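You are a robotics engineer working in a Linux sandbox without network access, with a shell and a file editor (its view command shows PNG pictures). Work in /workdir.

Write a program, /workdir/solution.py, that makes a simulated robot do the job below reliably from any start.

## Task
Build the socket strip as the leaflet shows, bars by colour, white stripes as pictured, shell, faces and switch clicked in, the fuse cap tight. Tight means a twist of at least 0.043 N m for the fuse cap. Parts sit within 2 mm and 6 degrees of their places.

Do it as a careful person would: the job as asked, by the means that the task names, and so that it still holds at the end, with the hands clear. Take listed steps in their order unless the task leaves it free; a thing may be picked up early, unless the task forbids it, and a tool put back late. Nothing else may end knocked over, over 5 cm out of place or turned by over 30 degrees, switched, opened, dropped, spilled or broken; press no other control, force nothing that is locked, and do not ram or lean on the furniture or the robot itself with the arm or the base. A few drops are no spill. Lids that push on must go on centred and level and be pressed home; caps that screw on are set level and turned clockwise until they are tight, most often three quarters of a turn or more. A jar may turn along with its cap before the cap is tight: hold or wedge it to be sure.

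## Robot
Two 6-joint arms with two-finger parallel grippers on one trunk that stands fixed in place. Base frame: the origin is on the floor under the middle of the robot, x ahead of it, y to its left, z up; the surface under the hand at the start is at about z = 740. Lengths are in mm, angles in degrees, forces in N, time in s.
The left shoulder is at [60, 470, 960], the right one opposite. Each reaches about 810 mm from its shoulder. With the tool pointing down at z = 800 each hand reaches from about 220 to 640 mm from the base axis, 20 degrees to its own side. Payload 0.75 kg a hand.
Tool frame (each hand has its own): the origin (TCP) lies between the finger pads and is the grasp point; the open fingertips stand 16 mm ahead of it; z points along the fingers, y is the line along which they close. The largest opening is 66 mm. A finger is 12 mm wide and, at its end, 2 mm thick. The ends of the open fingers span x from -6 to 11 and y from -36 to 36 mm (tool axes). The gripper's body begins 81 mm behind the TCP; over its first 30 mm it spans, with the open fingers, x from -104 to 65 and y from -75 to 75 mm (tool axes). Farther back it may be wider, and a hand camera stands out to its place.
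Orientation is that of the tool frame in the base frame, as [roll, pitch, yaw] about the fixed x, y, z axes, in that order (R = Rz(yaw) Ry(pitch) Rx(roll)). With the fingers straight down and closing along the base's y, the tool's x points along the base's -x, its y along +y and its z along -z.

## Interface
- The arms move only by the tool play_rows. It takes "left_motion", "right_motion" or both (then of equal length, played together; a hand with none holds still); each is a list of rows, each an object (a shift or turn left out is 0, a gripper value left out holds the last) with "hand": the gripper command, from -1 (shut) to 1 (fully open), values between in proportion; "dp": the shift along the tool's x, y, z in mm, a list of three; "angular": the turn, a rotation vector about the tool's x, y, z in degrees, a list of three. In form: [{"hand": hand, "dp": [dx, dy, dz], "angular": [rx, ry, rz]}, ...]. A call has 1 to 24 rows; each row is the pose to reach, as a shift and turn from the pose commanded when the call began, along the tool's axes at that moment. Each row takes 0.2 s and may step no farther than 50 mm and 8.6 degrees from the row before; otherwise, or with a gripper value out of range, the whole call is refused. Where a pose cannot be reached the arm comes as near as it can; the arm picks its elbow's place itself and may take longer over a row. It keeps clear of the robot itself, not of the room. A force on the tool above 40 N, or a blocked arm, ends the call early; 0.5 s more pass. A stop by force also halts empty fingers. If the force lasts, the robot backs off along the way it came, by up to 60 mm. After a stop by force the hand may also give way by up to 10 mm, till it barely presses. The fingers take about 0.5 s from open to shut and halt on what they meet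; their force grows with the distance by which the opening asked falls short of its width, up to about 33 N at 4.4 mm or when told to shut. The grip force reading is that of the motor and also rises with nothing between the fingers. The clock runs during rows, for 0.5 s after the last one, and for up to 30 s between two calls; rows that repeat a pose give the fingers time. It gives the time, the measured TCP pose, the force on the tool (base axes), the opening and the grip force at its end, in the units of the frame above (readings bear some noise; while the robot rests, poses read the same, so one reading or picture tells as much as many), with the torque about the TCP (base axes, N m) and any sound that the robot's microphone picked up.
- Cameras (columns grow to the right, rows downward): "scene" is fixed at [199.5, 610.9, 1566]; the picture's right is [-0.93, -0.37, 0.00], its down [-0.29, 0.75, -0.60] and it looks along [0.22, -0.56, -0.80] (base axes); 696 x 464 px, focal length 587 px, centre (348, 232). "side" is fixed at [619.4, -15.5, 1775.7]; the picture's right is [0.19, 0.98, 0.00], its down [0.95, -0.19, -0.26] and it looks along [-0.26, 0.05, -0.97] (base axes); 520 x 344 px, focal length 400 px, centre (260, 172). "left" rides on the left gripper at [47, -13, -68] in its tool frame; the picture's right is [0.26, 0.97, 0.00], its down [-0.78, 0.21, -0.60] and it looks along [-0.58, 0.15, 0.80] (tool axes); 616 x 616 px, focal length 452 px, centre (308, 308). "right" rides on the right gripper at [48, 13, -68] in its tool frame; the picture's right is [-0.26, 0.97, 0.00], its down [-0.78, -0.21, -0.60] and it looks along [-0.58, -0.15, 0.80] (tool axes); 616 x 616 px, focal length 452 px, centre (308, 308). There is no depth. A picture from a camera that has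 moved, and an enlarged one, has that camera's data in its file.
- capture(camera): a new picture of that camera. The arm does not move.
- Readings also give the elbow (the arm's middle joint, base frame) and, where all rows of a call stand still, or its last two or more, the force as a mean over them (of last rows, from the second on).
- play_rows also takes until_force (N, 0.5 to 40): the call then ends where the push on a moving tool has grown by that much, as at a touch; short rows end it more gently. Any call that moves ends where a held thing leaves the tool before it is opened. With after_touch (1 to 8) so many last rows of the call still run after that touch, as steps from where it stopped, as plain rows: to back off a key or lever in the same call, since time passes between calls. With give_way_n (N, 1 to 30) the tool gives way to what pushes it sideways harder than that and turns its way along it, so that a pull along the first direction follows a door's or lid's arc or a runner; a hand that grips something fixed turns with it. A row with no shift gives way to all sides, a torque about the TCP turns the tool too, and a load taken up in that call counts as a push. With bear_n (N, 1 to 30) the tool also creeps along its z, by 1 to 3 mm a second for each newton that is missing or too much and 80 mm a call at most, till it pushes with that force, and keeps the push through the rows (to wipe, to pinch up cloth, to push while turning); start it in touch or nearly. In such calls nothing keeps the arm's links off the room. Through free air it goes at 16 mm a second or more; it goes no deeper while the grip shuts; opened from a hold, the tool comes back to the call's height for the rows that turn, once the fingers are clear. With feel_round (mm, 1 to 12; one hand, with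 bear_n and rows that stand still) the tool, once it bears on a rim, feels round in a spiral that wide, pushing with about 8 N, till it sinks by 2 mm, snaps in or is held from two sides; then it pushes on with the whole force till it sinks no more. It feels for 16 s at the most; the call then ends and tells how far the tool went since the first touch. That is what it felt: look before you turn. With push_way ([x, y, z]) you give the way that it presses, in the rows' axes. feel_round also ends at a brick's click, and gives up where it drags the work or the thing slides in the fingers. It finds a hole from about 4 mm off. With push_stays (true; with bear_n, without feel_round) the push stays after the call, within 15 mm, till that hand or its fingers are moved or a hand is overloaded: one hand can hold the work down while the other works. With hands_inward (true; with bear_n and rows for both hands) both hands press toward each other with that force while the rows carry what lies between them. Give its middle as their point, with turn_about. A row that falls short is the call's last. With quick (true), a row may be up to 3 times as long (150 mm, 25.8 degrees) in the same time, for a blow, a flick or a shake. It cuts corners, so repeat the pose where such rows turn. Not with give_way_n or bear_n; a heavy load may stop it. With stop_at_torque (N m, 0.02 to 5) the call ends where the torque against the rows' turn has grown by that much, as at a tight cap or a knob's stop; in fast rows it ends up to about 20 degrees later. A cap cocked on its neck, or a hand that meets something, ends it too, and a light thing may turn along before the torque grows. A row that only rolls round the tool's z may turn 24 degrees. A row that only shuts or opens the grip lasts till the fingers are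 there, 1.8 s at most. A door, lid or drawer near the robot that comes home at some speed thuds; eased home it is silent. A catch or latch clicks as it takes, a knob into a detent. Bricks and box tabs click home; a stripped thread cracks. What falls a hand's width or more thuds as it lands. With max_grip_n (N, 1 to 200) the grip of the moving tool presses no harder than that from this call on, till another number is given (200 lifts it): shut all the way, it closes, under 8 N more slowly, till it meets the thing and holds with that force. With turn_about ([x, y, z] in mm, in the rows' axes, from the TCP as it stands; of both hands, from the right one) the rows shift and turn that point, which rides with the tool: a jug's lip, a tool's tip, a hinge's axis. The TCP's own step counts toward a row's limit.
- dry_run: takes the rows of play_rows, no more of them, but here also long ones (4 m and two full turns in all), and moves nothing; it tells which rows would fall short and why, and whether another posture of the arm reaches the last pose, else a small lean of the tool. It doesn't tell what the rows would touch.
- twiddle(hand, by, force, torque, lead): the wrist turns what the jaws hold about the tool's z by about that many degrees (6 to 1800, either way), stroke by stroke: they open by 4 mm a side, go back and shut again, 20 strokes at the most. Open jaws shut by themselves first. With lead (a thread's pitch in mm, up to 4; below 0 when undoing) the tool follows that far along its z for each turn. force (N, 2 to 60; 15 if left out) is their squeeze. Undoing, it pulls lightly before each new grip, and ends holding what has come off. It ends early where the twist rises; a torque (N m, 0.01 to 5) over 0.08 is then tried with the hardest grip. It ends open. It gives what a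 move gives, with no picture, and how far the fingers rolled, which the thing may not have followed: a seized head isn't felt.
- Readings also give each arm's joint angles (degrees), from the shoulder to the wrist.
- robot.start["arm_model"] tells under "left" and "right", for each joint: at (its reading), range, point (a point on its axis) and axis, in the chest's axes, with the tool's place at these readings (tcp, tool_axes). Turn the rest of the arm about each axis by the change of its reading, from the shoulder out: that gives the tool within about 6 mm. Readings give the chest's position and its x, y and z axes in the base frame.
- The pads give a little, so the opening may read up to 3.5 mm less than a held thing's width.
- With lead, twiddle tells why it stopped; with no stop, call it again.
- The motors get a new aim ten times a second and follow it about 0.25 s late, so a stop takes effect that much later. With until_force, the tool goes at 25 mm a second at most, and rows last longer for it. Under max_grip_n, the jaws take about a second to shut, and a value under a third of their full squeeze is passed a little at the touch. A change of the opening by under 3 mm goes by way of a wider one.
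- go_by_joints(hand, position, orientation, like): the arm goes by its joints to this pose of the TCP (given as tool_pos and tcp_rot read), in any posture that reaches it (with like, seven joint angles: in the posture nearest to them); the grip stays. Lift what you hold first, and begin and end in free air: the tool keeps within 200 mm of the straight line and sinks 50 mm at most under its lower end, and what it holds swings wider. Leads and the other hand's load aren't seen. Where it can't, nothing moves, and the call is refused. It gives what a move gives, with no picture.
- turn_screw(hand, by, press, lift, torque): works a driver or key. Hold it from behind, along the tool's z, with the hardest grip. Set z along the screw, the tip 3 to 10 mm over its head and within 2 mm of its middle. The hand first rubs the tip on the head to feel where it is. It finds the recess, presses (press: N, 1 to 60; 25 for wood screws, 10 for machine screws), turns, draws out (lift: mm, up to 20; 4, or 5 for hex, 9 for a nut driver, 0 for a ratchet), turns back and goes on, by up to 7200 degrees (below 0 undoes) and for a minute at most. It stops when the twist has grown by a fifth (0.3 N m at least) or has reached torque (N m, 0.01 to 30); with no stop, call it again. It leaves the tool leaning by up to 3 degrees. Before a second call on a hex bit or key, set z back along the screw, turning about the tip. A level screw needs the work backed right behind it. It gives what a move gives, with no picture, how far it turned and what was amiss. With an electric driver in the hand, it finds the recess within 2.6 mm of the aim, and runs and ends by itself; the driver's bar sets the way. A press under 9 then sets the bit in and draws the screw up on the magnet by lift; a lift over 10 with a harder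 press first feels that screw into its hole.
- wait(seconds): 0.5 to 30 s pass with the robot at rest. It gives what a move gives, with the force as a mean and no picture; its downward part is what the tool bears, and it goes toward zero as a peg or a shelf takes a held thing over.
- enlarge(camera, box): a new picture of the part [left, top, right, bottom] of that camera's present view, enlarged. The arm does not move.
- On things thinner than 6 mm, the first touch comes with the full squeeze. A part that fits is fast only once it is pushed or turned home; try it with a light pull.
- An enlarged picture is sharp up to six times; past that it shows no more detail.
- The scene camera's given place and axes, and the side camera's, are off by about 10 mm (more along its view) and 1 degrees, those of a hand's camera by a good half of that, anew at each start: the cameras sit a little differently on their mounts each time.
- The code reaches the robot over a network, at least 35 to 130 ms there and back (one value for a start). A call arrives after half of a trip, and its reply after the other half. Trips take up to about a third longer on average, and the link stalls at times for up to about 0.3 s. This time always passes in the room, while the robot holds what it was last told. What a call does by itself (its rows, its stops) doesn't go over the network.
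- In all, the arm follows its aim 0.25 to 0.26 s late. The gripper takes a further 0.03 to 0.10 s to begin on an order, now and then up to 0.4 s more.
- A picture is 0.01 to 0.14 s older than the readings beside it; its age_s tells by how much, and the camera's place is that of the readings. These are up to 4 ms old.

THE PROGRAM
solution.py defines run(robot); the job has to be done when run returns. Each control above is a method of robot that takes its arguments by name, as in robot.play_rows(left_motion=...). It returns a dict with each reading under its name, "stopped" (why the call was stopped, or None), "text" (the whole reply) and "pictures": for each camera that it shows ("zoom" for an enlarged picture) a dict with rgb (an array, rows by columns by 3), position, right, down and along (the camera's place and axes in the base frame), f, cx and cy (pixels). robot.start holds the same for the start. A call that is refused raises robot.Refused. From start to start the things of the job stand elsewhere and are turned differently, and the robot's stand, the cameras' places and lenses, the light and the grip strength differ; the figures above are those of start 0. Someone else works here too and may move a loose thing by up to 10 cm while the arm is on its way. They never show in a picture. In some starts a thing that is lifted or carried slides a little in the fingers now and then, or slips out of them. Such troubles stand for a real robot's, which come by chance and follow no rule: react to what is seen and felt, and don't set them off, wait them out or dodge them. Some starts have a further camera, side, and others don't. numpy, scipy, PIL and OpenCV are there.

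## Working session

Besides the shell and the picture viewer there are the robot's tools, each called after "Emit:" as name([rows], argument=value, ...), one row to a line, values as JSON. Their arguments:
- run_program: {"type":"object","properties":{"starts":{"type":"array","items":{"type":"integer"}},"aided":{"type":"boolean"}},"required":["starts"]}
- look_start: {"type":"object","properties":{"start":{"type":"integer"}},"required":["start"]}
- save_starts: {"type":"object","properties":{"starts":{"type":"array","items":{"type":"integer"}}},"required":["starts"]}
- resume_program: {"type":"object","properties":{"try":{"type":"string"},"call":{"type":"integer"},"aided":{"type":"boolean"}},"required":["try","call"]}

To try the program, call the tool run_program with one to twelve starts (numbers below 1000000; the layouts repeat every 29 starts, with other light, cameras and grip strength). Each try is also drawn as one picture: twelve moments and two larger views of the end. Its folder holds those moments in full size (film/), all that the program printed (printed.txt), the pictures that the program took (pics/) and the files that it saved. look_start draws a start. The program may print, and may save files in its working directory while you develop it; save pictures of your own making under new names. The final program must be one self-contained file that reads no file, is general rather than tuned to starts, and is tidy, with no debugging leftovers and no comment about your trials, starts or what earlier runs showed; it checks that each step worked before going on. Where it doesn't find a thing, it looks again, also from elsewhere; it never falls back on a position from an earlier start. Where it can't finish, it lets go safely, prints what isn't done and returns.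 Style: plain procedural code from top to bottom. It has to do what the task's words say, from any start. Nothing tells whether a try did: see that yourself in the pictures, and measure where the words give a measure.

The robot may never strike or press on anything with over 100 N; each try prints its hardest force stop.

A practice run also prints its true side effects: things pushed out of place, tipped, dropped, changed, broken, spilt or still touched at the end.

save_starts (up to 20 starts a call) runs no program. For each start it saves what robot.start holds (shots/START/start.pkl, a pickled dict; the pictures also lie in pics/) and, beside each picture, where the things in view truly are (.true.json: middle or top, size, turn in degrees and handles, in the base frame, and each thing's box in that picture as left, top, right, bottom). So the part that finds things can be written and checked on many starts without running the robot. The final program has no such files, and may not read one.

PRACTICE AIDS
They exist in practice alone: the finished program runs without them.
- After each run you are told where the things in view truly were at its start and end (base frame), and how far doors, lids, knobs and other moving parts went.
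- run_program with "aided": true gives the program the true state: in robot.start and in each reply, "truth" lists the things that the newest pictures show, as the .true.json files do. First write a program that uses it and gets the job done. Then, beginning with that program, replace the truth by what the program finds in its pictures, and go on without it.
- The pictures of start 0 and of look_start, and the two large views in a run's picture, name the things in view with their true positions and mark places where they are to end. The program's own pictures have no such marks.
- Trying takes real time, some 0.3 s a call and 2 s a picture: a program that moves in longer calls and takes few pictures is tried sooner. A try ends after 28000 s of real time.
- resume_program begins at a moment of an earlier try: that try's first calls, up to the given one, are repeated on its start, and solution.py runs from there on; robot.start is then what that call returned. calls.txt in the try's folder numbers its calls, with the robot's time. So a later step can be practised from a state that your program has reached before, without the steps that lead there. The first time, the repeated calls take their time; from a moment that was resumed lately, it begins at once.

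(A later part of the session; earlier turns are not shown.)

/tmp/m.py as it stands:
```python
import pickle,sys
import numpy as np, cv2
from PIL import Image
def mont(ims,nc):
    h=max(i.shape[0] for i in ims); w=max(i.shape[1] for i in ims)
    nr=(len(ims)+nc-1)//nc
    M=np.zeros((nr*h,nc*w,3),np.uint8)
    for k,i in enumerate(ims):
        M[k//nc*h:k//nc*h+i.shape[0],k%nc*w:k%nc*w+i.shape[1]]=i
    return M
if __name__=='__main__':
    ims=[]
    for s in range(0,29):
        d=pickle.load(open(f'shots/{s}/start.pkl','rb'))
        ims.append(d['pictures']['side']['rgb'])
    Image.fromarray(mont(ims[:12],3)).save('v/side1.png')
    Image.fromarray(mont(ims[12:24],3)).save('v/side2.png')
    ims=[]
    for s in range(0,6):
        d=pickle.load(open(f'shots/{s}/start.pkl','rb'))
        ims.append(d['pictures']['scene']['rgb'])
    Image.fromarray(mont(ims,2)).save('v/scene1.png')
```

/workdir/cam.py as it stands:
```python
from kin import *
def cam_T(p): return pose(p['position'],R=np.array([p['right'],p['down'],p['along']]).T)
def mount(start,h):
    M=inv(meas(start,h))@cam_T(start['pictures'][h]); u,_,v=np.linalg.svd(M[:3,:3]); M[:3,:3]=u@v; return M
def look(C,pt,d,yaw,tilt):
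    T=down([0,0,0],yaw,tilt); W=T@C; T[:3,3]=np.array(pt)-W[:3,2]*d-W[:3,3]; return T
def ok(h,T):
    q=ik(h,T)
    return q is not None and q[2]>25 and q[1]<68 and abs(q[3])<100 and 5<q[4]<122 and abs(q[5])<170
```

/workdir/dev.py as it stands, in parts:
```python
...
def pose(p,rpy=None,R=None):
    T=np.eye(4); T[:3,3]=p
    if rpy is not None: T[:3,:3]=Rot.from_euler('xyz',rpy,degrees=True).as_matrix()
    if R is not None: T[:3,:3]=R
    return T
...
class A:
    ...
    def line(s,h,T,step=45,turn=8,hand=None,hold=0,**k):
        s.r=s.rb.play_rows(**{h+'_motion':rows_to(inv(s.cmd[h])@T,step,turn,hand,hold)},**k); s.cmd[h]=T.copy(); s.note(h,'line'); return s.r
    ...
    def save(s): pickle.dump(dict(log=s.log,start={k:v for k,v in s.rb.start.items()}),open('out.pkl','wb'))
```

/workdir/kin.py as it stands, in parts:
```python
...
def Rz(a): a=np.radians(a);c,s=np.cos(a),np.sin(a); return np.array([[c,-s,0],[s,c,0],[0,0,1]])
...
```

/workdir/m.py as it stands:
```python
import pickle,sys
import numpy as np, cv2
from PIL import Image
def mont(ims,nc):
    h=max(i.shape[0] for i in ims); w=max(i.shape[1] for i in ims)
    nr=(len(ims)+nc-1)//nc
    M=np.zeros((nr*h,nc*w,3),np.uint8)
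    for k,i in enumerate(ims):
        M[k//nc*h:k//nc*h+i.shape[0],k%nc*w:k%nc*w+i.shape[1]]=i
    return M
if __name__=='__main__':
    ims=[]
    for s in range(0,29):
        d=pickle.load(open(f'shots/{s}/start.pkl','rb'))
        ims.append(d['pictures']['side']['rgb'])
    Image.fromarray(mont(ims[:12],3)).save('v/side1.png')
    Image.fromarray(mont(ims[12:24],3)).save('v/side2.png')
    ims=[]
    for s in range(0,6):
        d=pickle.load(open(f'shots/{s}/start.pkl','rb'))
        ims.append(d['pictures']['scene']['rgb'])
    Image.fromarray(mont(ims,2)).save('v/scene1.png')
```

View /workdir/v/a.png

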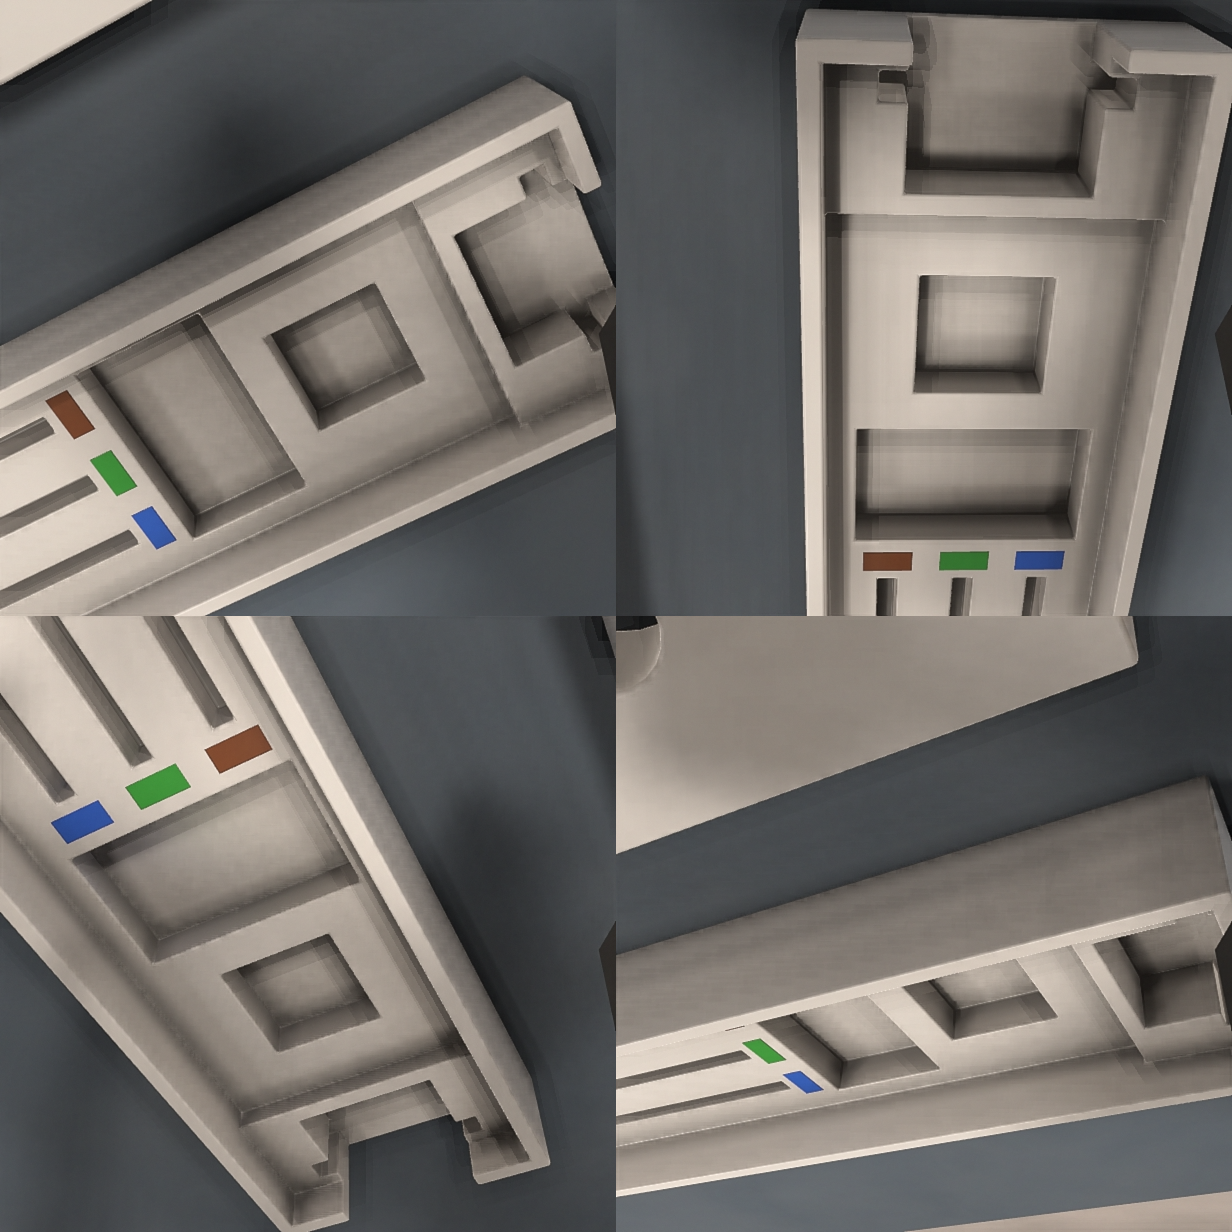

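View /workdir/v/b.png

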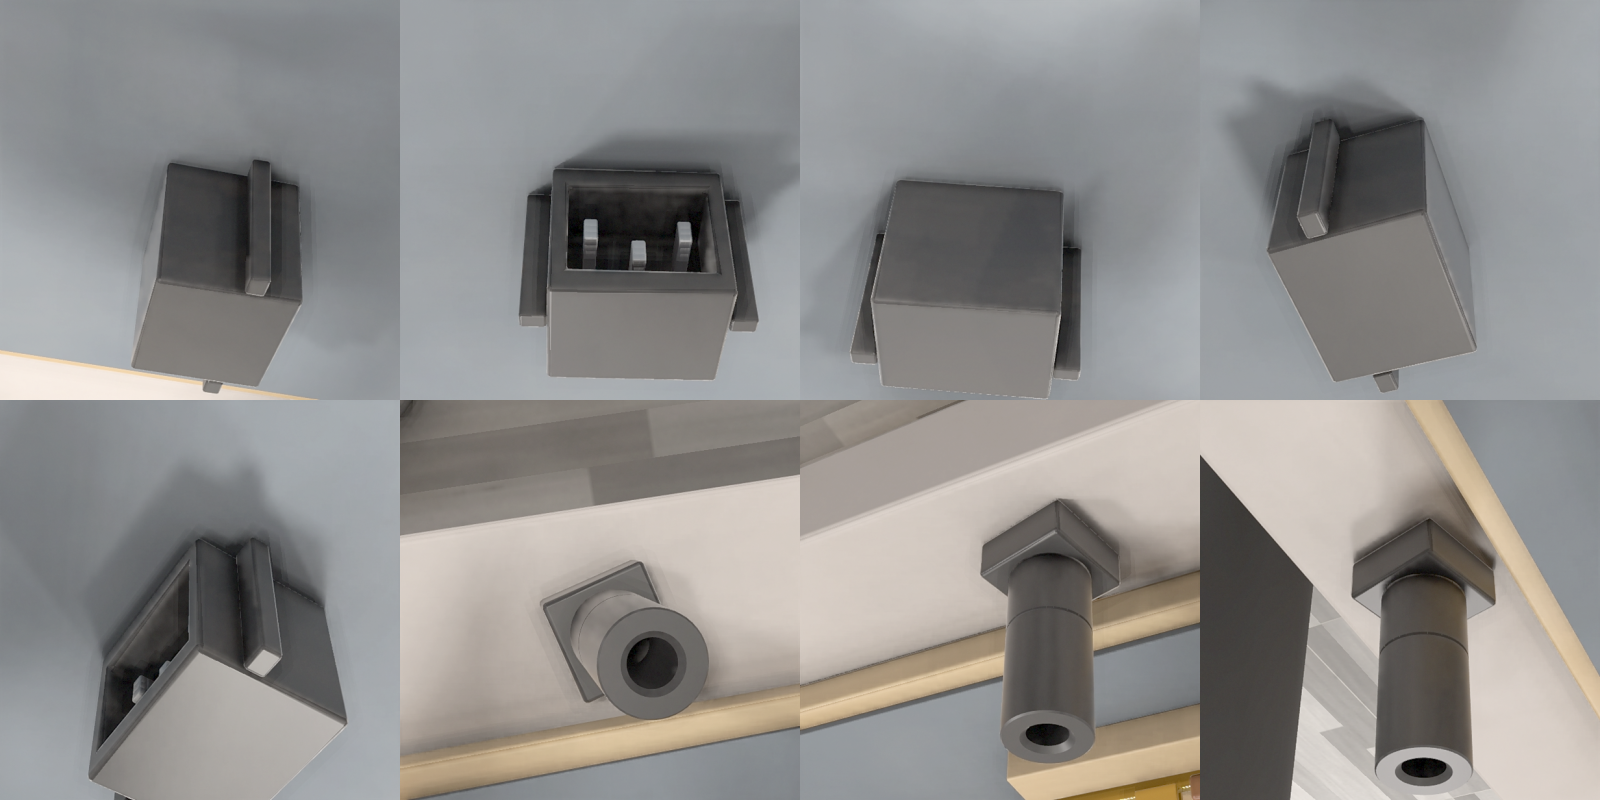

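```bash
cd /workdir; cat > a.py <<'E'
from cam import *
from m import mont
from PIL import Image
import cv2
o=pickle.load(open(f'runs/008_start0/out.pkl','rb'))
Z=lambda n:[l['pic']['rgb'] for l in o['log'] if l.get('name')==n+'_z']
g=lambda i:(255*(i/255.)**.7).astype(np.uint8)
B=Z('bars'); U=Z('up')
Image.fromarray(mont([cv2.resize(i,(500,500),interpolation=cv2.INTER_AREA) for i in [B[0],B[2],B[3]]+U],3)).save('v/a.png')
o=pickle.load(open(f'runs/008_start29/out.pkl','rb'))
Image.fromarray(mont([cv2.resize(g(i),(350,350),interpolation=cv2.INTER_AREA) for i in Z('face')+Z('tface')[:1]+Z('shut')+Z('fuse')+Z('switch')+Z('cap')+Z('block')[:1]+Z('tface')[1:2]+Z('lowr')[1:2]],4)).save('v/b.png')
E
python3 a.py
```

```text
(no output)
```

View /workdir/v/a.png

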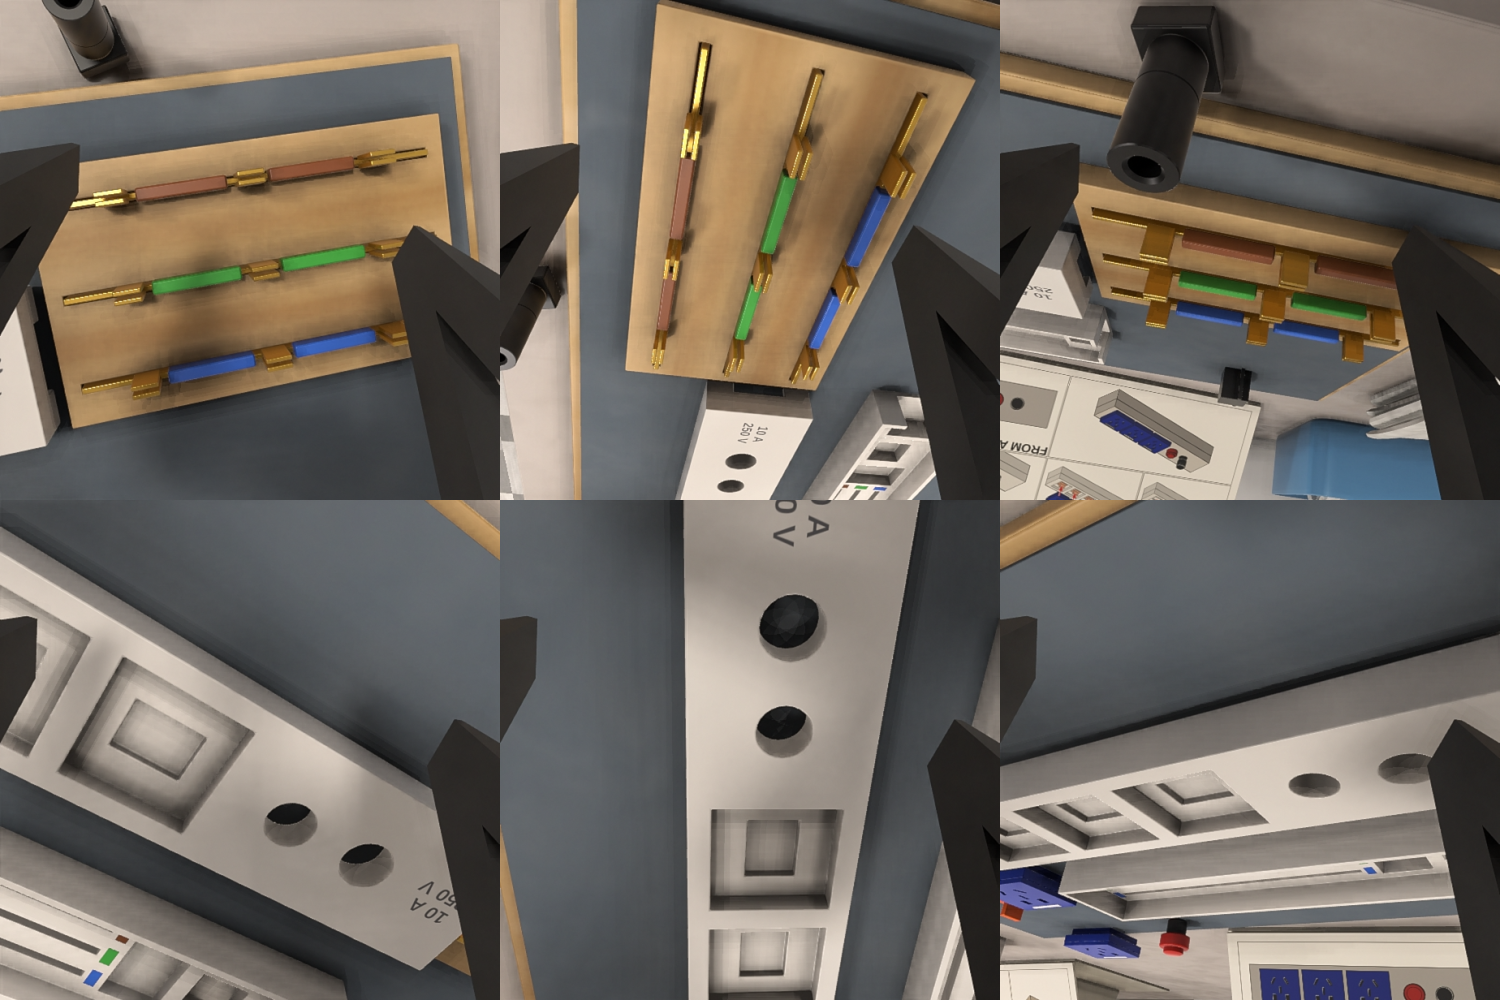

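View /workdir/v/b.png

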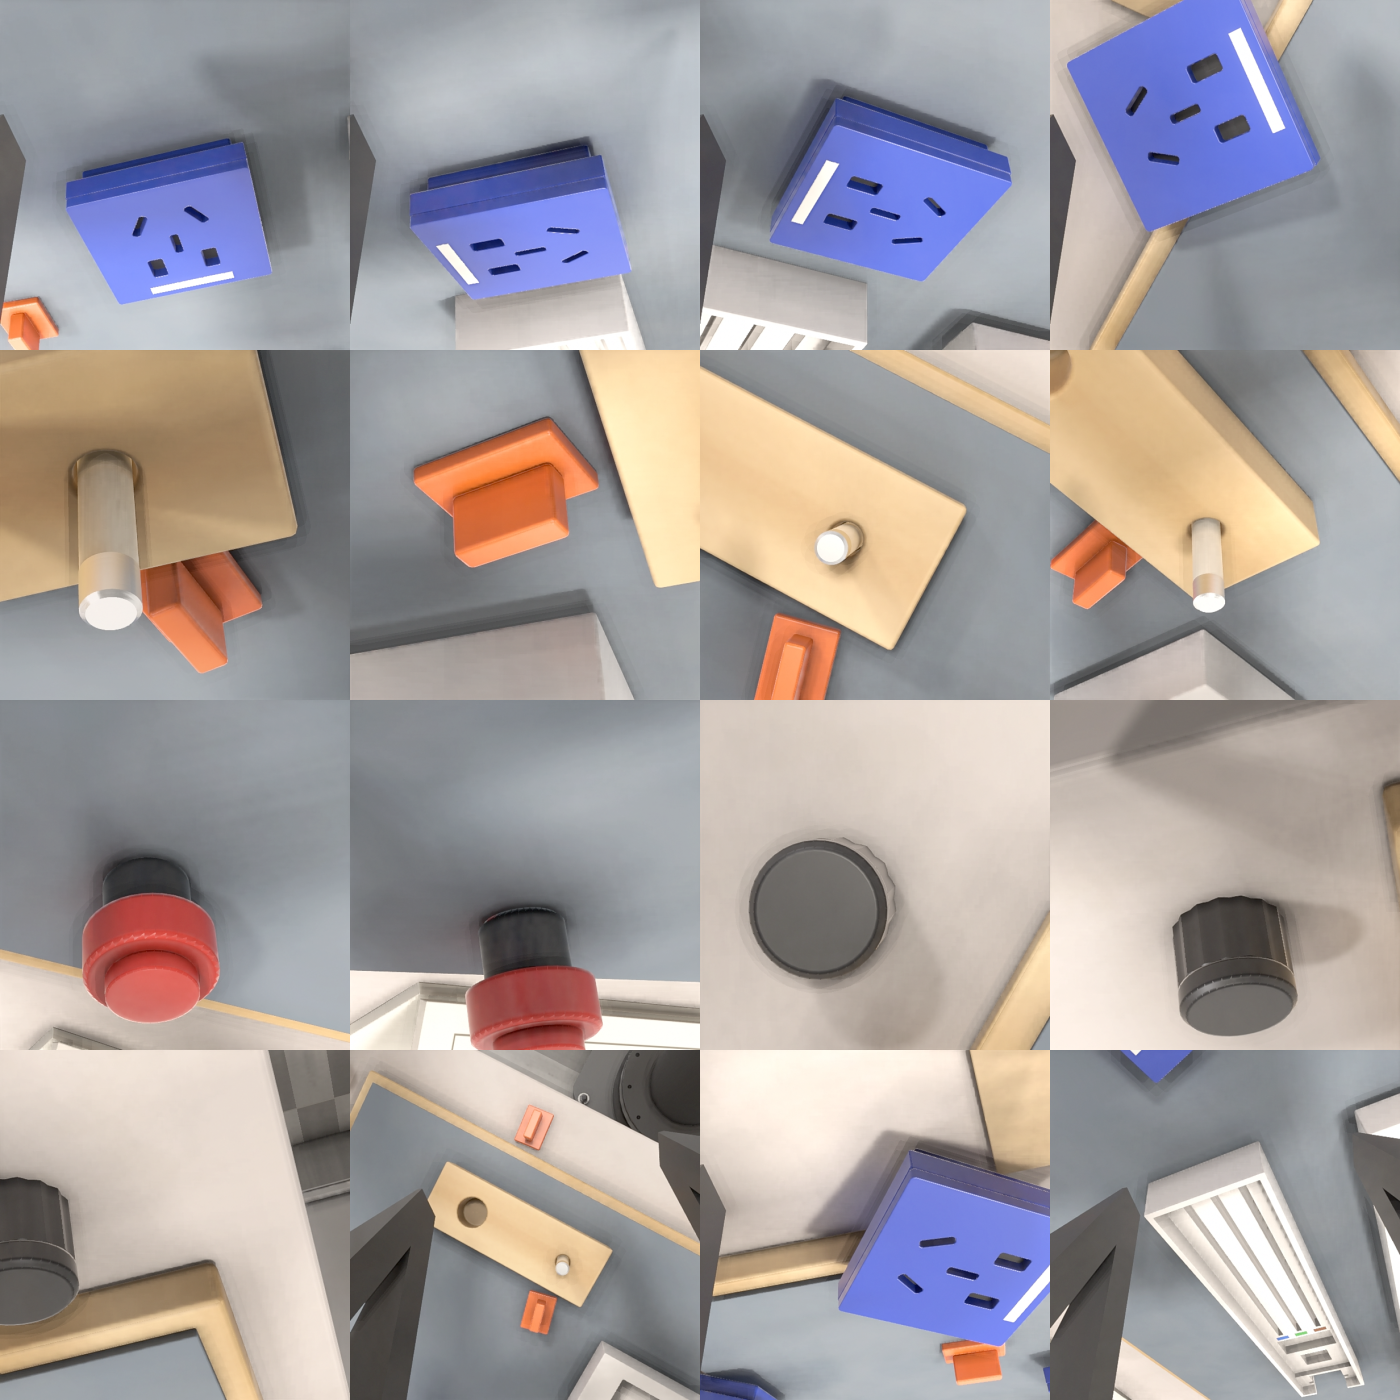

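```bash
cd /workdir; cat > vis.py <<'E'
from cam import *
import cv2
cv2.setNumThreads(1)
def box(x0,x1,y0,y1,z0,z1,solid=True): return ('box',solid,np.array([x0,y0,z0],float),np.array([x1,y1,z1],float))
def slab(x,y,sx,sy,z0,z1,solid=True): return box(x-sx/2,x+sx/2,y-sy/2,y+sy/2,z0,z1,solid)
def cyl(x,y,d,z0,z1,solid=True): return ('cyl',solid,np.array([x-d/2,y-d/2,z0],float),np.array([x+d/2,y+d/2,z1],float))
def inside(prims,P):
    out=np.zeros(P.shape[:-1],bool)
    for kind,solid,lo,hi in prims:
        m=((P>=lo)&(P<=hi)).all(-1)
        if kind=='cyl':
            c=(lo+hi)/2; m&=(P[...,0]-c[0])**2+(P[...,1]-c[1])**2<=(hi[0]-c[0])**2
        out[m]=solid
    return out
def make_model(prims,marks=(),step=2.0,cell=0.5):
    P,A,B,ID=[],[],[],[]
    I=np.eye(3)
    for k,(kind,solid,lo,hi) in enumerate(prims):
        c,h=(lo+hi)/2,(hi-lo)/2
        if kind=='box':
            for t in range(3):
                n=max(2,int(round(2*h[t]/step))); u=(np.arange(n)+.5)/n*2-1
                for sa in(-1,1):
                    for sb in(-1,1):
                        a,b=sa*I[(t+1)%3],sb*I[(t+2)%3]; U=u[:,None]*I[t]+a+b
                        P.append(c+U*h);A.append(np.tile(a,(n,1)));B.append(np.tile(b,(n,1)));ID.append(np.c_[np.full(n,k),U])
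        else:
            n=max(16,int(2*np.pi*h[0]/step)); w=np.arange(n)*2*np.pi/n; a=np.c_[np.cos(w),np.sin(w),0*w]
            for s in(-1,1):
                U=a+s*I[2]; P.append(c+U*h);A.append(a);B.append(np.tile(s*I[2],(n,1)));ID.append(np.c_[np.full(n,k),U])
    P,A,B,ID=map(np.concatenate,(P,A,B,ID))
    sg=np.array([(1,1),(1,-1),(-1,1),(-1,-1)])
    Q=np.stack([inside(prims,P+.12*(a*A+b*B)) for a,b in sg],1); n=Q.sum(1); keep=(n==1)|(n==3)
    odd=np.where((n==1)[:,None],Q,~Q).argmax(1); f=np.where(n==1,-1,1)[:,None]
    A,B=A*sg[odd,:1]*f,B*sg[odd,1:]*f
    P,A,B,ID,convex=P[keep],A[keep],B[keep],ID[keep],(n==1)[keep]
    _,u=np.unique(np.round(P/.6),axis=0,return_index=True); P,A,B,ID,convex=P[u],A[u],B[u],ID[u],convex[u]
    D=np.cross(A,B)
    for k,(x,y,sx,sy,z,turn) in enumerate(marks):
        R=Rz(turn)
        for t,(l,w) in enumerate(((sx,sy),(sy,sx))):
            n=max(1,int(round(l/step*1.3))); u=((np.arange(n)+.5)/n-.5)*l
            for s in(-1,1):
                p=np.array([x,y,z])+u[:,None]*R[:,t]+s*w/2*R[:,1-t]
                P=np.r_[P,p];A=np.r_[A,np.tile(I[2],(n,1))];B=np.r_[B,np.tile(I[2],(n,1))];D=np.r_[D,np.tile(R[:,t],(n,1))];convex=np.r_[convex,np.ones(n,bool)]
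                ID=np.r_[ID,np.c_[np.full(n,-1-k),((p-[x,y,z])@R)/[sx/2,sy/2,1]]]
    lo=np.min([p[2] for p in prims if p[1]],0);hi=np.max([p[3] for p in prims if p[1]],0)
    ax=[np.arange(lo[i]+cell/2,hi[i],cell,dtype=np.float32) for i in range(3)]
    vox=np.zeros([len(a) for a in ax],bool)
    for kind,solid,l,h in prims:
        sl=tuple(slice(*np.searchsorted(ax[i],[l[i],h[i]])) for i in range(3))
        if kind=='box': vox[sl]=solid
        else:
            c=(l+h)/2; vox[sl][(ax[0][sl[0],None]-c[0])**2+(ax[1][None,sl[1]]-c[1])**2<=(h[0]-c[0])**2]=solid
    return dict(prims=prims,marks=marks,P=P,A=A,B=B,D=D,convex=convex,ID=ID,lo=lo,hi=hi,vox=np.pad(vox,1),cell=cell,step=step)
def blocked(m,P,eye,n=40):
    d=eye-P; d=d/np.linalg.norm(d,axis=1,keepdims=True); d[np.abs(d)<1e-6]=1e-6
    a,b=(m['lo']-P)/d,(m['hi']-P)/d
    t0=np.maximum(np.minimum(a,b).max(1),0); t1=np.maximum(a,b).min(1); hit=t1>t0; out=np.zeros(len(P),bool)
    t=t0[hit,None]+(t1-t0)[hit,None]*((np.arange(n)+.5)/n)**1.3
    i=((P[hit,None]+t[...,None]*d[hit,None]-m['lo'])/m['cell']+1).astype(int)
    i=np.minimum(i,np.array(m['vox'].shape)-1)
    out[hit]=m['vox'][i[...,0],i[...,1],i[...,2]].any(1); return out
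def seen_edges(m,eye):
    v=eye-m['P']; v/=np.linalg.norm(v,axis=1,keepdims=True); fa,fb=(v*m['A']).sum(1),(v*m['B']).sum(1)
    k=np.where(m['convex'],np.maximum(fa,fb)>.05,np.minimum(fa,fb)>.05)
    P,D,N,ID=m['P'][k],m['D'][k],(m['A']*(fa>0)[:,None]+m['B']*(fb>0)[:,None])[k],m['ID'][k]
    W=np.where(m['convex'],np.where(fa*fb<0,1,.7),.3)[k]
    for j,(kind,solid,lo,hi) in enumerate(m['prims']):
        if kind=='cyl' and solid:
            c,h=(lo+hi)/2,(hi-lo)/2; e=eye[:2]-c[:2]; r=np.linalg.norm(e)
            if r>1.5*h[0]:
                n=max(2,int(2*h[2]/m['step']));u=(np.arange(n)+.5)/n*2-1
                for s in(-1,1):
                    w=np.arctan2(e[1],e[0])+s*np.arccos(h[0]/r); a=np.array([np.cos(w),np.sin(w),0]); U=a+u[:,None]*[0,0,1]
                    P=np.r_[P,c+U*h];D=np.r_[D,np.tile([0,0,1.],(n,1))];N=np.r_[N,np.tile(a,(n,1))];W=np.r_[W,np.ones(n)];ID=np.r_[ID,np.c_[np.full(n,j),U]]
    k=~blocked(m,P+N*m['cell']*.9,eye)
    return P[k],D[k],W[k],ID[k]
def app(T,P): return P@T[:3,:3].T+T[:3,3]
def prep(p):
    v=dict(p); v['lv']=[cv2.GaussianBlur(np.log(p['rgb'].astype(np.float32)+25),(0,0),.7)]
    for k in range(3): v['lv'].append(cv2.pyrDown(v['lv'][-1]))
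    return v
def proj(v,Q): return Q[...,:2]/Q[...,2:]*v['f']+[v['cx']-.5,v['cy']-.5]
def normals(Q,E):
    t=E[...,:2]*Q[...,2:]-Q[...,:2]*E[...,2:]; l=np.linalg.norm(t,axis=-1,keepdims=True)
    return t[...,::-1]*[1,-1]/np.maximum(l,1e-9),l[...,0]/Q[...,2]
def peaks(v,uv,n,level,reach,K=3):
    s=2**level; o=np.arange(-reach-2,reach+3); t=n[:,::-1]*[1,-1]
    g=(uv[:,None,None]/s+o[None,None,:,None]*n[:,None,None]+np.array([-1.5,0,1.5])[None,:,None,None]*t[:,None,None]).astype(np.float32)
    pr=cv2.remap(v['lv'][level],g.reshape(len(uv),-1,2),None,cv2.INTER_LINEAR,borderMode=cv2.BORDER_REPLICATE).reshape(len(uv),3,len(o),3).mean(1)
    d=np.linalg.norm(pr[:,2:]-pr[:,:-2],axis=2); a,b,c=d[:,:-2],d[:,1:-1],d[:,2:]
    st=np.where((b>=a)&(b>c),b,0); pos=o[2:-2]+.5*(a-c)/np.minimum(a-2*b+c,-1e-6)
    i=np.argsort(-st,1)[:,:K]
    return np.take_along_axis(pos,i,1)*s,np.take_along_axis(st,i,1)
def step_pose(T,x,c):
    R=rv(x[3:]); U=T.copy(); U[:3,:3]=R@T[:3,:3]; U[:3,3]=R@(T[:3,3]-c)+c+x[:3]; return U
def fit(v,m,T,sched=((2,6),(2,4),(1,5),(1,3),(0,4),(0,2)),sig=(30,30,30,20,20,20),free=None):
    """T: model in the camera frame"""
    mid=(m['lo']+m['hi'])/2; H,Wd=v['rgb'].shape[:2]; tot=np.zeros(6); L=np.diag(1/np.array(sig,float)**2)
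    for level,reach in sched:
        P,D,W,ID=seen_edges(m,inv(T)[:3,3]); Q=app(T,P); uv=proj(v,Q); n,l=normals(Q,D@T[:3,:3].T)
        k=(uv>3).all(1)&(uv[:,0]<Wd-4)&(uv[:,1]<H-4)&(l>.15)&(Q[:,2]>20)
        if free is not None: k[k]=free[uv[k,1].astype(int),uv[k,0].astype(int)]
        P,W,Q,uv,n,ID=P[k],W[k],Q[k],uv[k],n[k],ID[k]
        if len(P)<10: return T,0,None
        pos,st=peaks(v,uv,n,level,reach); c=app(T,mid)
        Jt=np.c_[n,-(n*Q[:,:2]).sum(1)/Q[:,2]]*v['f']/Q[:,2:]; J=np.c_[Jt,np.cross(Q-c,Jt)*np.pi/180]
        x=np.zeros(6); q=st/(st+.1)
        for s in np.geomspace(reach*.7,max(.7,reach*.2),5)*2**level:
            e=pos-(J@x)[:,None]; w=q*q/(1+(e/s)**2)**2; j=w.argmax(1)[:,None]
            y=np.take_along_axis(pos,j,1)[:,0]; w=np.take_along_axis(w,j,1)[:,0]; ww=w*W/s**2
            Hs=J.T@(J*ww[:,None]); x=np.linalg.solve(Hs+L,J.T@(ww*y)-L@tot)
        T=step_pose(T,x,c); tot+=x
    return T,(w*W).sum()/W.sum(),dict(P=P,ID=ID,w=w*W,res=y-J@x,Jt=Jt,J=J,H=Hs)
def shifts(v,m,Ts,level,rad,free=None):
    im=v['lv'][level]; gx=cv2.Sobel(im,cv2.CV_32F,1,0)/4; gy=cv2.Sobel(im,cv2.CV_32F,0,1)/4
    xx,xy,yy=(gx*gx).sum(2),(gx*gy).sum(2),(gy*gy).sum(2); mag=np.sqrt(xx+yy); ang=.5*np.arctan2(2*xy,xx-yy); s=2**level
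    G=np.stack([cv2.GaussianBlur(mag/(mag+.15)*np.cos(ang-k*np.pi/12)**8,(0,0),.7) for k in range(12)]); G=np.pad(G,((0,0),(rad+1,rad+1),(rad+1,rad+1)))
    out=[]
    for T in Ts:
        P,D,W,_=seen_edges(m,inv(T)[:3,3]); Q=app(T,P); uv=proj(v,Q)/s; n,l=normals(Q,D@T[:3,:3].T)
        k=(uv>0).all(1)&(uv<np.array(im.shape[1::-1])-1).all(1)&(Q[:,2]>20); b=np.round(np.arctan2(n[k,1],n[k,0])*12/np.pi).astype(int)%12; u=np.round(uv[k]).astype(int)+1
        win=np.lib.stride_tricks.sliding_window_view(G,(2*rad+1,2*rad+1),(1,2))
        if k.sum()<5: continue
        S=np.tensordot(W[k],win[b,u[:,1],u[:,0]],1)/W[k].sum(); j=np.unravel_index(S.argmax(),S.shape)
        c=np.array([*((uv[k].mean(0)*s-[v['cx'],v['cy']])/v['f']),1]); c2=c+[(j[1]-rad)*s/v['f'],(j[0]-rad)*s/v['f'],0]
        w=np.cross(c/np.linalg.norm(c),c2/np.linalg.norm(c2)); out.append((S.max(),pose([0,0,0],R=rv(np.degrees(w)))@T))
    return sorted(out,key=lambda t:-t[0])
def draw(v,m,T,im=None,z=1,col=(255,0,255)):
    im=cv2.resize(v['rgb'],None,fx=z,fy=z,interpolation=cv2.INTER_CUBIC) if im is None else im
    P=seen_edges(m,inv(T)[:3,3])[0]; Q=app(T,P); Q=Q[Q[:,2]>10]
    for u in (proj(v,Q)+.5)*z-.5:
        if abs(u).max()<5000: cv2.circle(im,(int(u[0]*8),int(u[1]*8)),6,col,-1,cv2.LINE_AA,3)
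    return im
def rectify(v,T,x0,x1,y0,y1,z,ppm):
    X,Y=np.meshgrid(np.arange(x0,x1,1/ppm),np.arange(y1,y0,-1/ppm)); uv=proj(v,app(T,np.dstack([X,Y,0*X+z]))).astype(np.float32)
    return cv2.remap(v['rgb'],uv,None,cv2.INTER_CUBIC)
E
cat > a.py <<'E'
from vis import *
from m import mont
from PIL import Image
lower=make_model([slab(0,0,260,56,0,22),slab(0,0,254,50,10,23,False),box(-131,-126,-14,14,3,23,False)],step=2.5)
upper=make_model([slab(0,0,260,56,7,23)],step=2.5)
res=[];ims=[]
for s,h in((0,'left'),(29,'right')):
  o=pickle.load(open(f'runs/008_start{s}/out.pkl','rb'))
  for i,l in enumerate(o['log']):
    n=l.get('name','')
    if n in('low','lowm','lowr'):
        v=prep(l['pic']); T=inv(cam_T(v))@pose([509,70,751] if s==0 else [499,67,751],[0,0,-90])
        c=shifts(v,lower,[pose([0,0,0],[0,0,r])@T for r in(-4,-2,0,2,4)],2,14)
        T2,sc,_=fit(v,lower,c[0][1]); E=T@inv(T2)
        print(s,i,n,round(c[0][0],2),round(sc,2),E[:3,3],lg(E[:3,:3])); res.append((s,i,T2)); ims.append(cv2.resize(draw(v,lower,T2),(400,400),interpolation=cv2.INTER_AREA))
pickle.dump(res,open('lowposes.pkl','wb'))
Image.fromarray(mont(ims,4)).save('v/a.png')
E
time python3 a.py
```

```text
0 1 low 0.58 0.58 [ -4.92 -10.37   9.81] [-3.21 -0.83  1.35]
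0 4 low 0.65 0.55 [-5.13 -1.11  4.29] [-2.12  0.88  3.19]
0 7 low 0.66 0.62 [  5.57 -11.52   3.05] [ 0.08 -3.72 -0.39]
0 10 low 0.55 0.51 [-5.63 -6.2   3.65] [-2.85 -1.24  1.42]
0 13 lowm 0.59 0.62 [-4.74 -9.44  6.27] [-3.04 -1.59  1.07]
0 16 lowm 0.55 0.54 [ 19.95  -6.6  -13.24] [-5.42 -1.19  2.14]
0 19 lowm 0.66 0.67 [-5.37 -5.35 10.37] [-2.78  0.59  2.65]
29 52 lowr 0.49 0.51 [ -1.82  -0.87 -13.39] [-1.91  2.93  0.28]
29 55 lowr 0.58 0.56 [-57.2   38.23  10.63] [ 8.86 17.88 17.61]
29 58 lowr 0.51 0.21 [ 19.42 -13.64  12.42] [ 0.14 -0.93  1.45]
real	0m2.051s
user	0m2.079s
sys	0m0.144s
```

View /workdir/v/a.png

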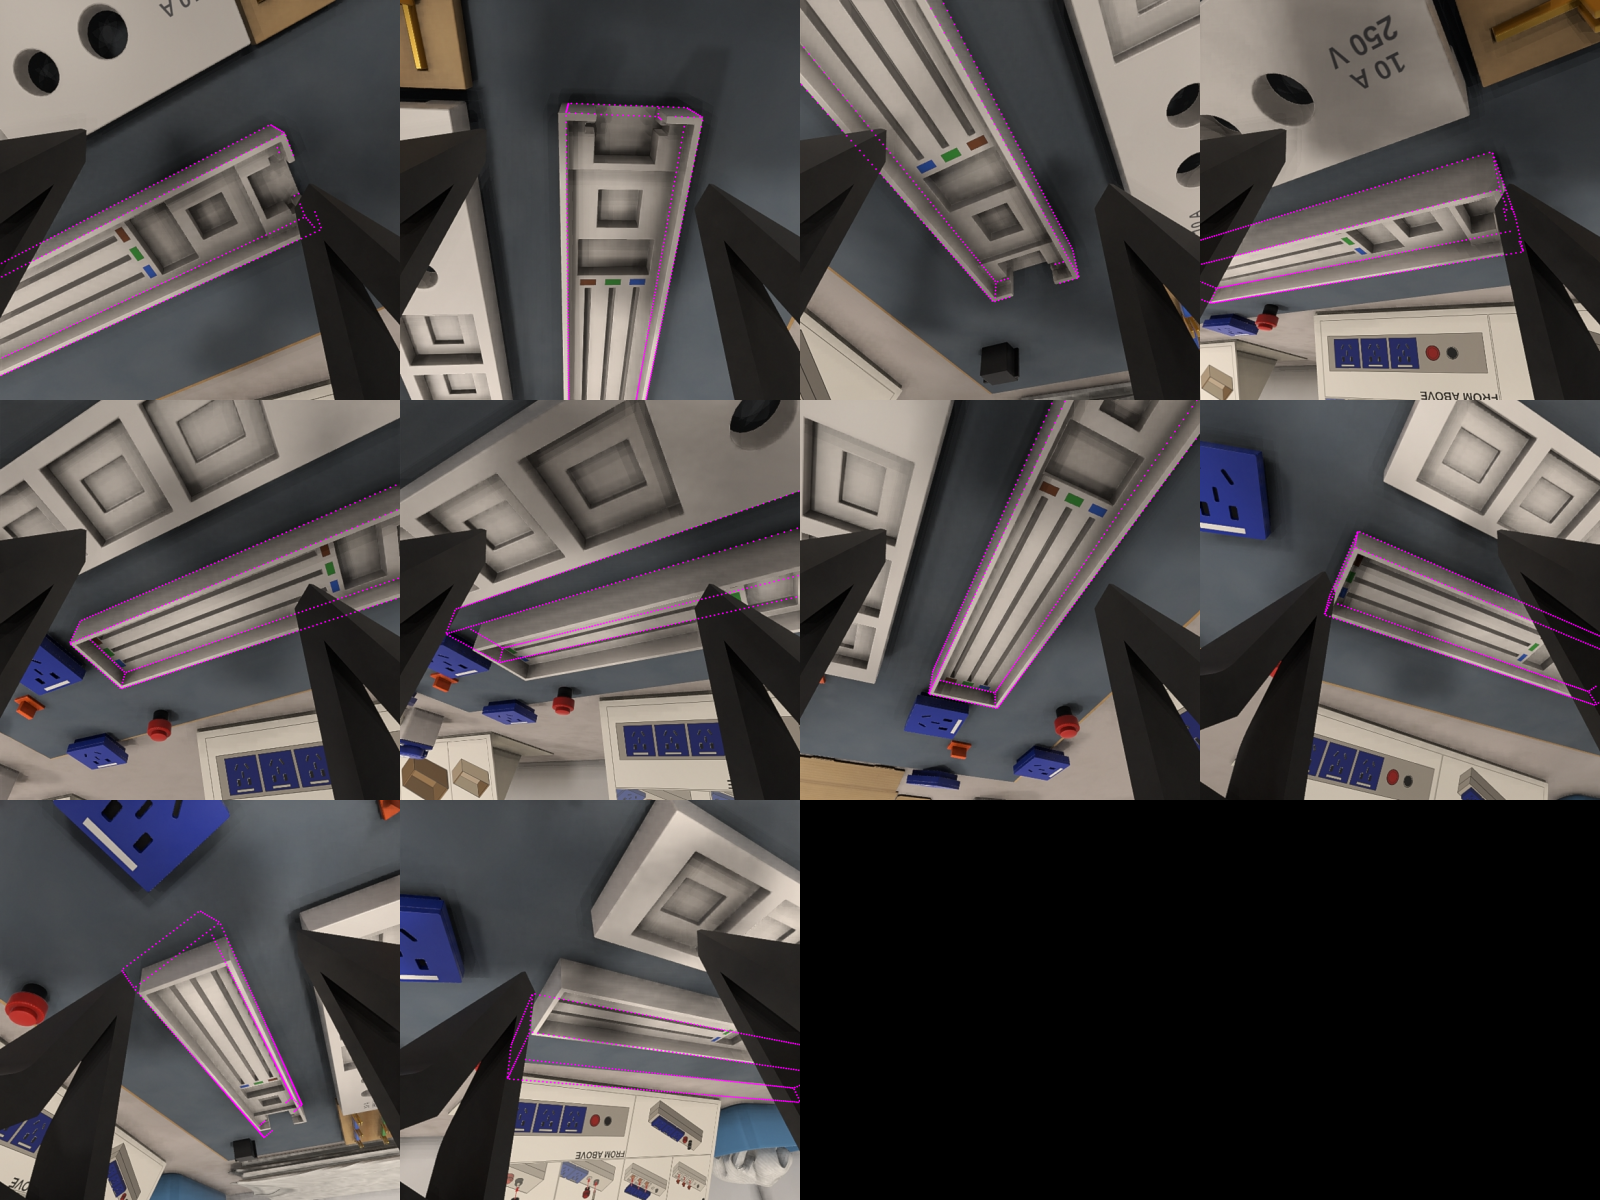

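```bash
cd /workdir; cat > a.py <<'E'
from vis import *
from PIL import Image
res={(s,i):T for s,i,T in pickle.load(open('lowposes.pkl','rb'))}
o=pickle.load(open(f'runs/008_start0/out.pkl','rb'))
def grid(im,x0,x1,y0,y1,ppm):
    im=im.copy()
    for x in range(int(np.ceil(x0/10)*10),x1,10):
        u=int((x-x0)*ppm); cv2.line(im,(u,0),(u,8),(255,255,0),1); cv2.putText(im,str(x),(u-12,20),0,.35,(255,255,0))
        for y in range(-30,31,10): cv2.circle(im,(u,int((y1-y)*ppm)),1,(255,0,0),-1)
    return im
rows=[]
for i in (1,4,7): rows.append(grid(rectify(prep(o['log'][i+1]['pic']),res[0,i],-135,5,-30,30,10,5),-135,5,-30,30,5))
r2=[]
for i in (13,19,10): r2.append(grid(rectify(prep(o['log'][i]['pic']),res[0,i],*((-5,135) if i!=10 else(-135,5)),-30,30,10,5),*((-5,135) if i!=10 else(-135,5)),-30,30,5))
Image.fromarray(np.hstack([np.vstack(rows),np.vstack(r2)])).save('v/a.png')
E
python3 a.py
```

```text
(no output)
```

View /workdir/v/a.png

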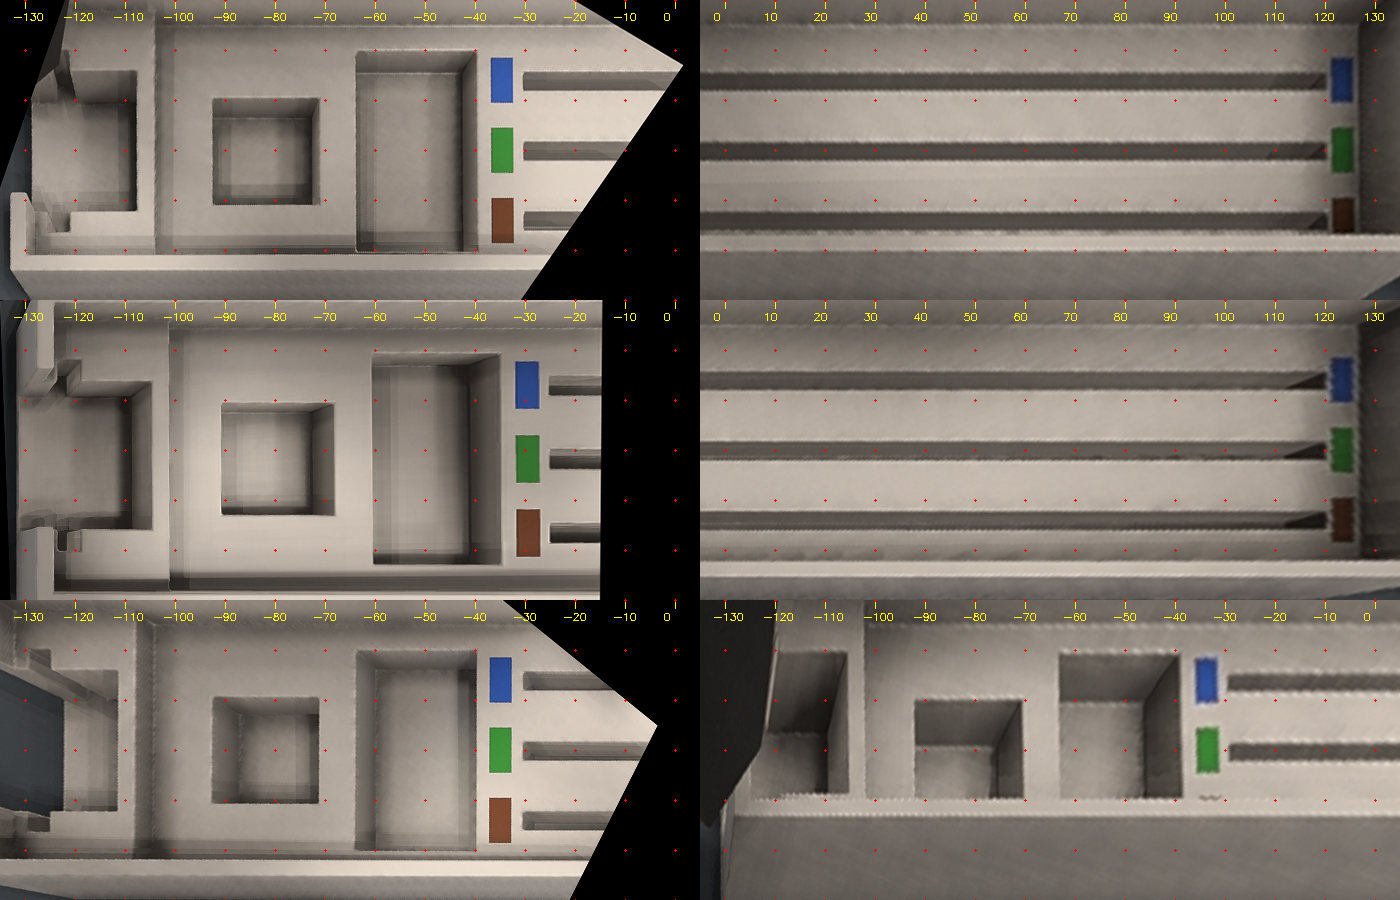

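```bash
cd /workdir; cat > pfit.py <<'E'
from vis import *
from m import mont
from PIL import Image
def place(prims,marks,ID):
    P=np.zeros((len(ID),3))
    for k in np.unique(ID[:,0]).astype(int):
        s=ID[:,0]==k
        if k>=0: lo,hi=prims[k][2:]; P[s]=(lo+hi)/2+ID[s,1:]*(hi-lo)/2
        else: x,y,sx,sy,z,t=marks[-1-k]; P[s]=[x,y,z]+(ID[s,1:]*[sx/2,sy/2,0])@Rz(t).T
    return P
def pfit(build,par,views,Ts,its=6,step=1.5,cell=.5,sched=((1,4),(0,4),(0,3)),frees=None,psig=2,sig=(30,30,30,20,20,20)):
    names=list(par); par=dict(par); frees=frees or [None]*len(views)
    for it in range(its):
        prims,marks=build(**par); m=make_model(prims,marks,step,cell)
        A=np.eye(len(names))/psig**2; b=np.zeros(len(names)); scs=[]
        for k,v in enumerate(views):
            Ts[k],sc,f=fit(v,m,Ts[k],sched if it<its-2 else sched[-1:],free=frees[k],sig=sig); scs.append(sc)
            if f is None: continue
            P0=place(prims,marks,f['ID'])
            Jp=np.stack([(f['Jt']*((place(*build(**{**par,n:par[n]+.01}),f['ID'])-P0)/.01@Ts[k][:3,:3].T)).sum(1) for n in names],1)
            w=f['w']; J=f['J']; Hi=inv(J.T@(J*w[:,None])+np.diag(1/np.array(sig)**2)); C=Jp.T@(J*w[:,None])
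            A+=Jp.T@(Jp*w[:,None])-C@Hi@C.T; b+=Jp.T@(w*f['res'])
        x=np.linalg.solve(A,b)
        for n,d in zip(names,x): par[n]+=1.5*d
    sd=np.sqrt(np.diag(inv(A)))
    print(' '.join(f'{n}={par[n]:.2f}'+('?' if s>.3 else '') for n,s in zip(names,sd))); print(np.array(scs))
    return par,m,Ts
def load(run):
    return pickle.load(open(f'runs/{run}/out.pkl','rb'))
E
cat > a.py <<'E'
from pfit import *
res={(s,i):T for s,i,T in pickle.load(open('lowposes.pkl','rb'))}
o=load('008_start0')
def build(wy,wx,deck,blk,bx,ix,iy,fl,sx,sw,sy,hx,hw,hz,px0,px1,py,pz,gx0,gx1,gy,gw,gz,mx,mx2,mw,ml,H):
    pr=[slab(0,0,260,56,0,H),box(-wx,wx,-wy,wy,deck,23,False),box(-wx,bx,-wy,wy,5,blk),box(-131,ix,-iy,iy,fl,23,False),slab(sx,0,sw,2*sy,fl,23,False),
        slab(hx,0,hw,hw,hz,23,False),box(px0,px1,-py,py,pz,23,False)]+[box(gx0,gx1,k*gy-gw/2,k*gy+gw/2,gz,23,False) for k in(-1,0,1)]
    return pr,[(x,k*gy,mw,ml,deck,0) for x in(mx,mx2) for k in(-1,0,1)]
par=dict(wy=25,wx=127,deck=10,blk=14,bx=-104,ix=-107.5,iy=13.6,fl=3,sx=-124.5,sw=3.6,sy=17.6,hx=-82,hw=21.2,hz=4,px0=-64,px1=-40,py=20,pz=3,gx0=-30.6,gx1=120.6,gy=14,gw=3.6,gz=3,mx=-34.8,mx2=123.5,mw=4.4,ml=9,H=22)
m=make_model(*build(**par),2)
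V=[];Ts=[]
for i in (1,4,7,10,13,19):
    v=prep(o['log'][i]['pic']); T=res[0,i]
    if i==4: T=inv(cam_T(v))@pose([509,70,751],[0,0,-90]); T=shifts(v,m,[pose([0,0,z],[0,0,r])@T for r in(-4,-2,0,2,4) for z in(-5,0,5)],2,14)[0][1]
    T,sc,_=fit(v,m,T); V+=[v,prep(o['log'][i+1]['pic'])]; Ts+=[T,T.copy()]
par,m,Ts=pfit(build,par,V,Ts,its=10)
for v,T in list(zip(V,Ts))[::2]:
    E=inv(cam_T(v))@pose([509,70,751],[0,0,-90])@inv(T); print(E[:3,3],lg(E[:3,:3]))
Image.fromarray(mont([draw(V[k],m,Ts[k]) for k in(3,5)],2)).save('v/a.png')
E
time python3 a.py
```

```text
wy=25.18 wx=126.61 deck=9.66 blk=13.33 bx=-104.06 ix=-107.32 iy=13.63 fl=2.51 sx=-124.57 sw=3.74? sy=17.43? hx=-82.02 hw=21.08? hz=2.83 px0=-63.89 px1=-40.07 py=19.95 pz=2.84 gx0=-30.65 gx1=120.58? gy=14.01 gw=4.01? gz=1.44? mx=-35.08 mx2=123.36 mw=4.32 ml=8.95 H=21.37
[0.58 0.61 0.42 0.3  0.59 0.58 0.53 0.62 0.64 0.68 0.63 0.65]
[ -5.28 -11.7   11.13] [-3.62 -0.62  1.39]
[-13.28  -3.64   7.93] [-2.49  4.39  4.97]
[  6.16 -11.92   4.11] [ 0.01 -3.93 -0.54]
[-4.77 -7.85  6.48] [-3.38 -1.25  1.66]
[ -6.11 -10.95   8.71] [-3.55 -1.37  1.23]
[-6.25 -5.72 11.61] [-2.88  0.83  2.82]
real	0m4.704s
user	0m4.888s
sys	0m0.152s
```

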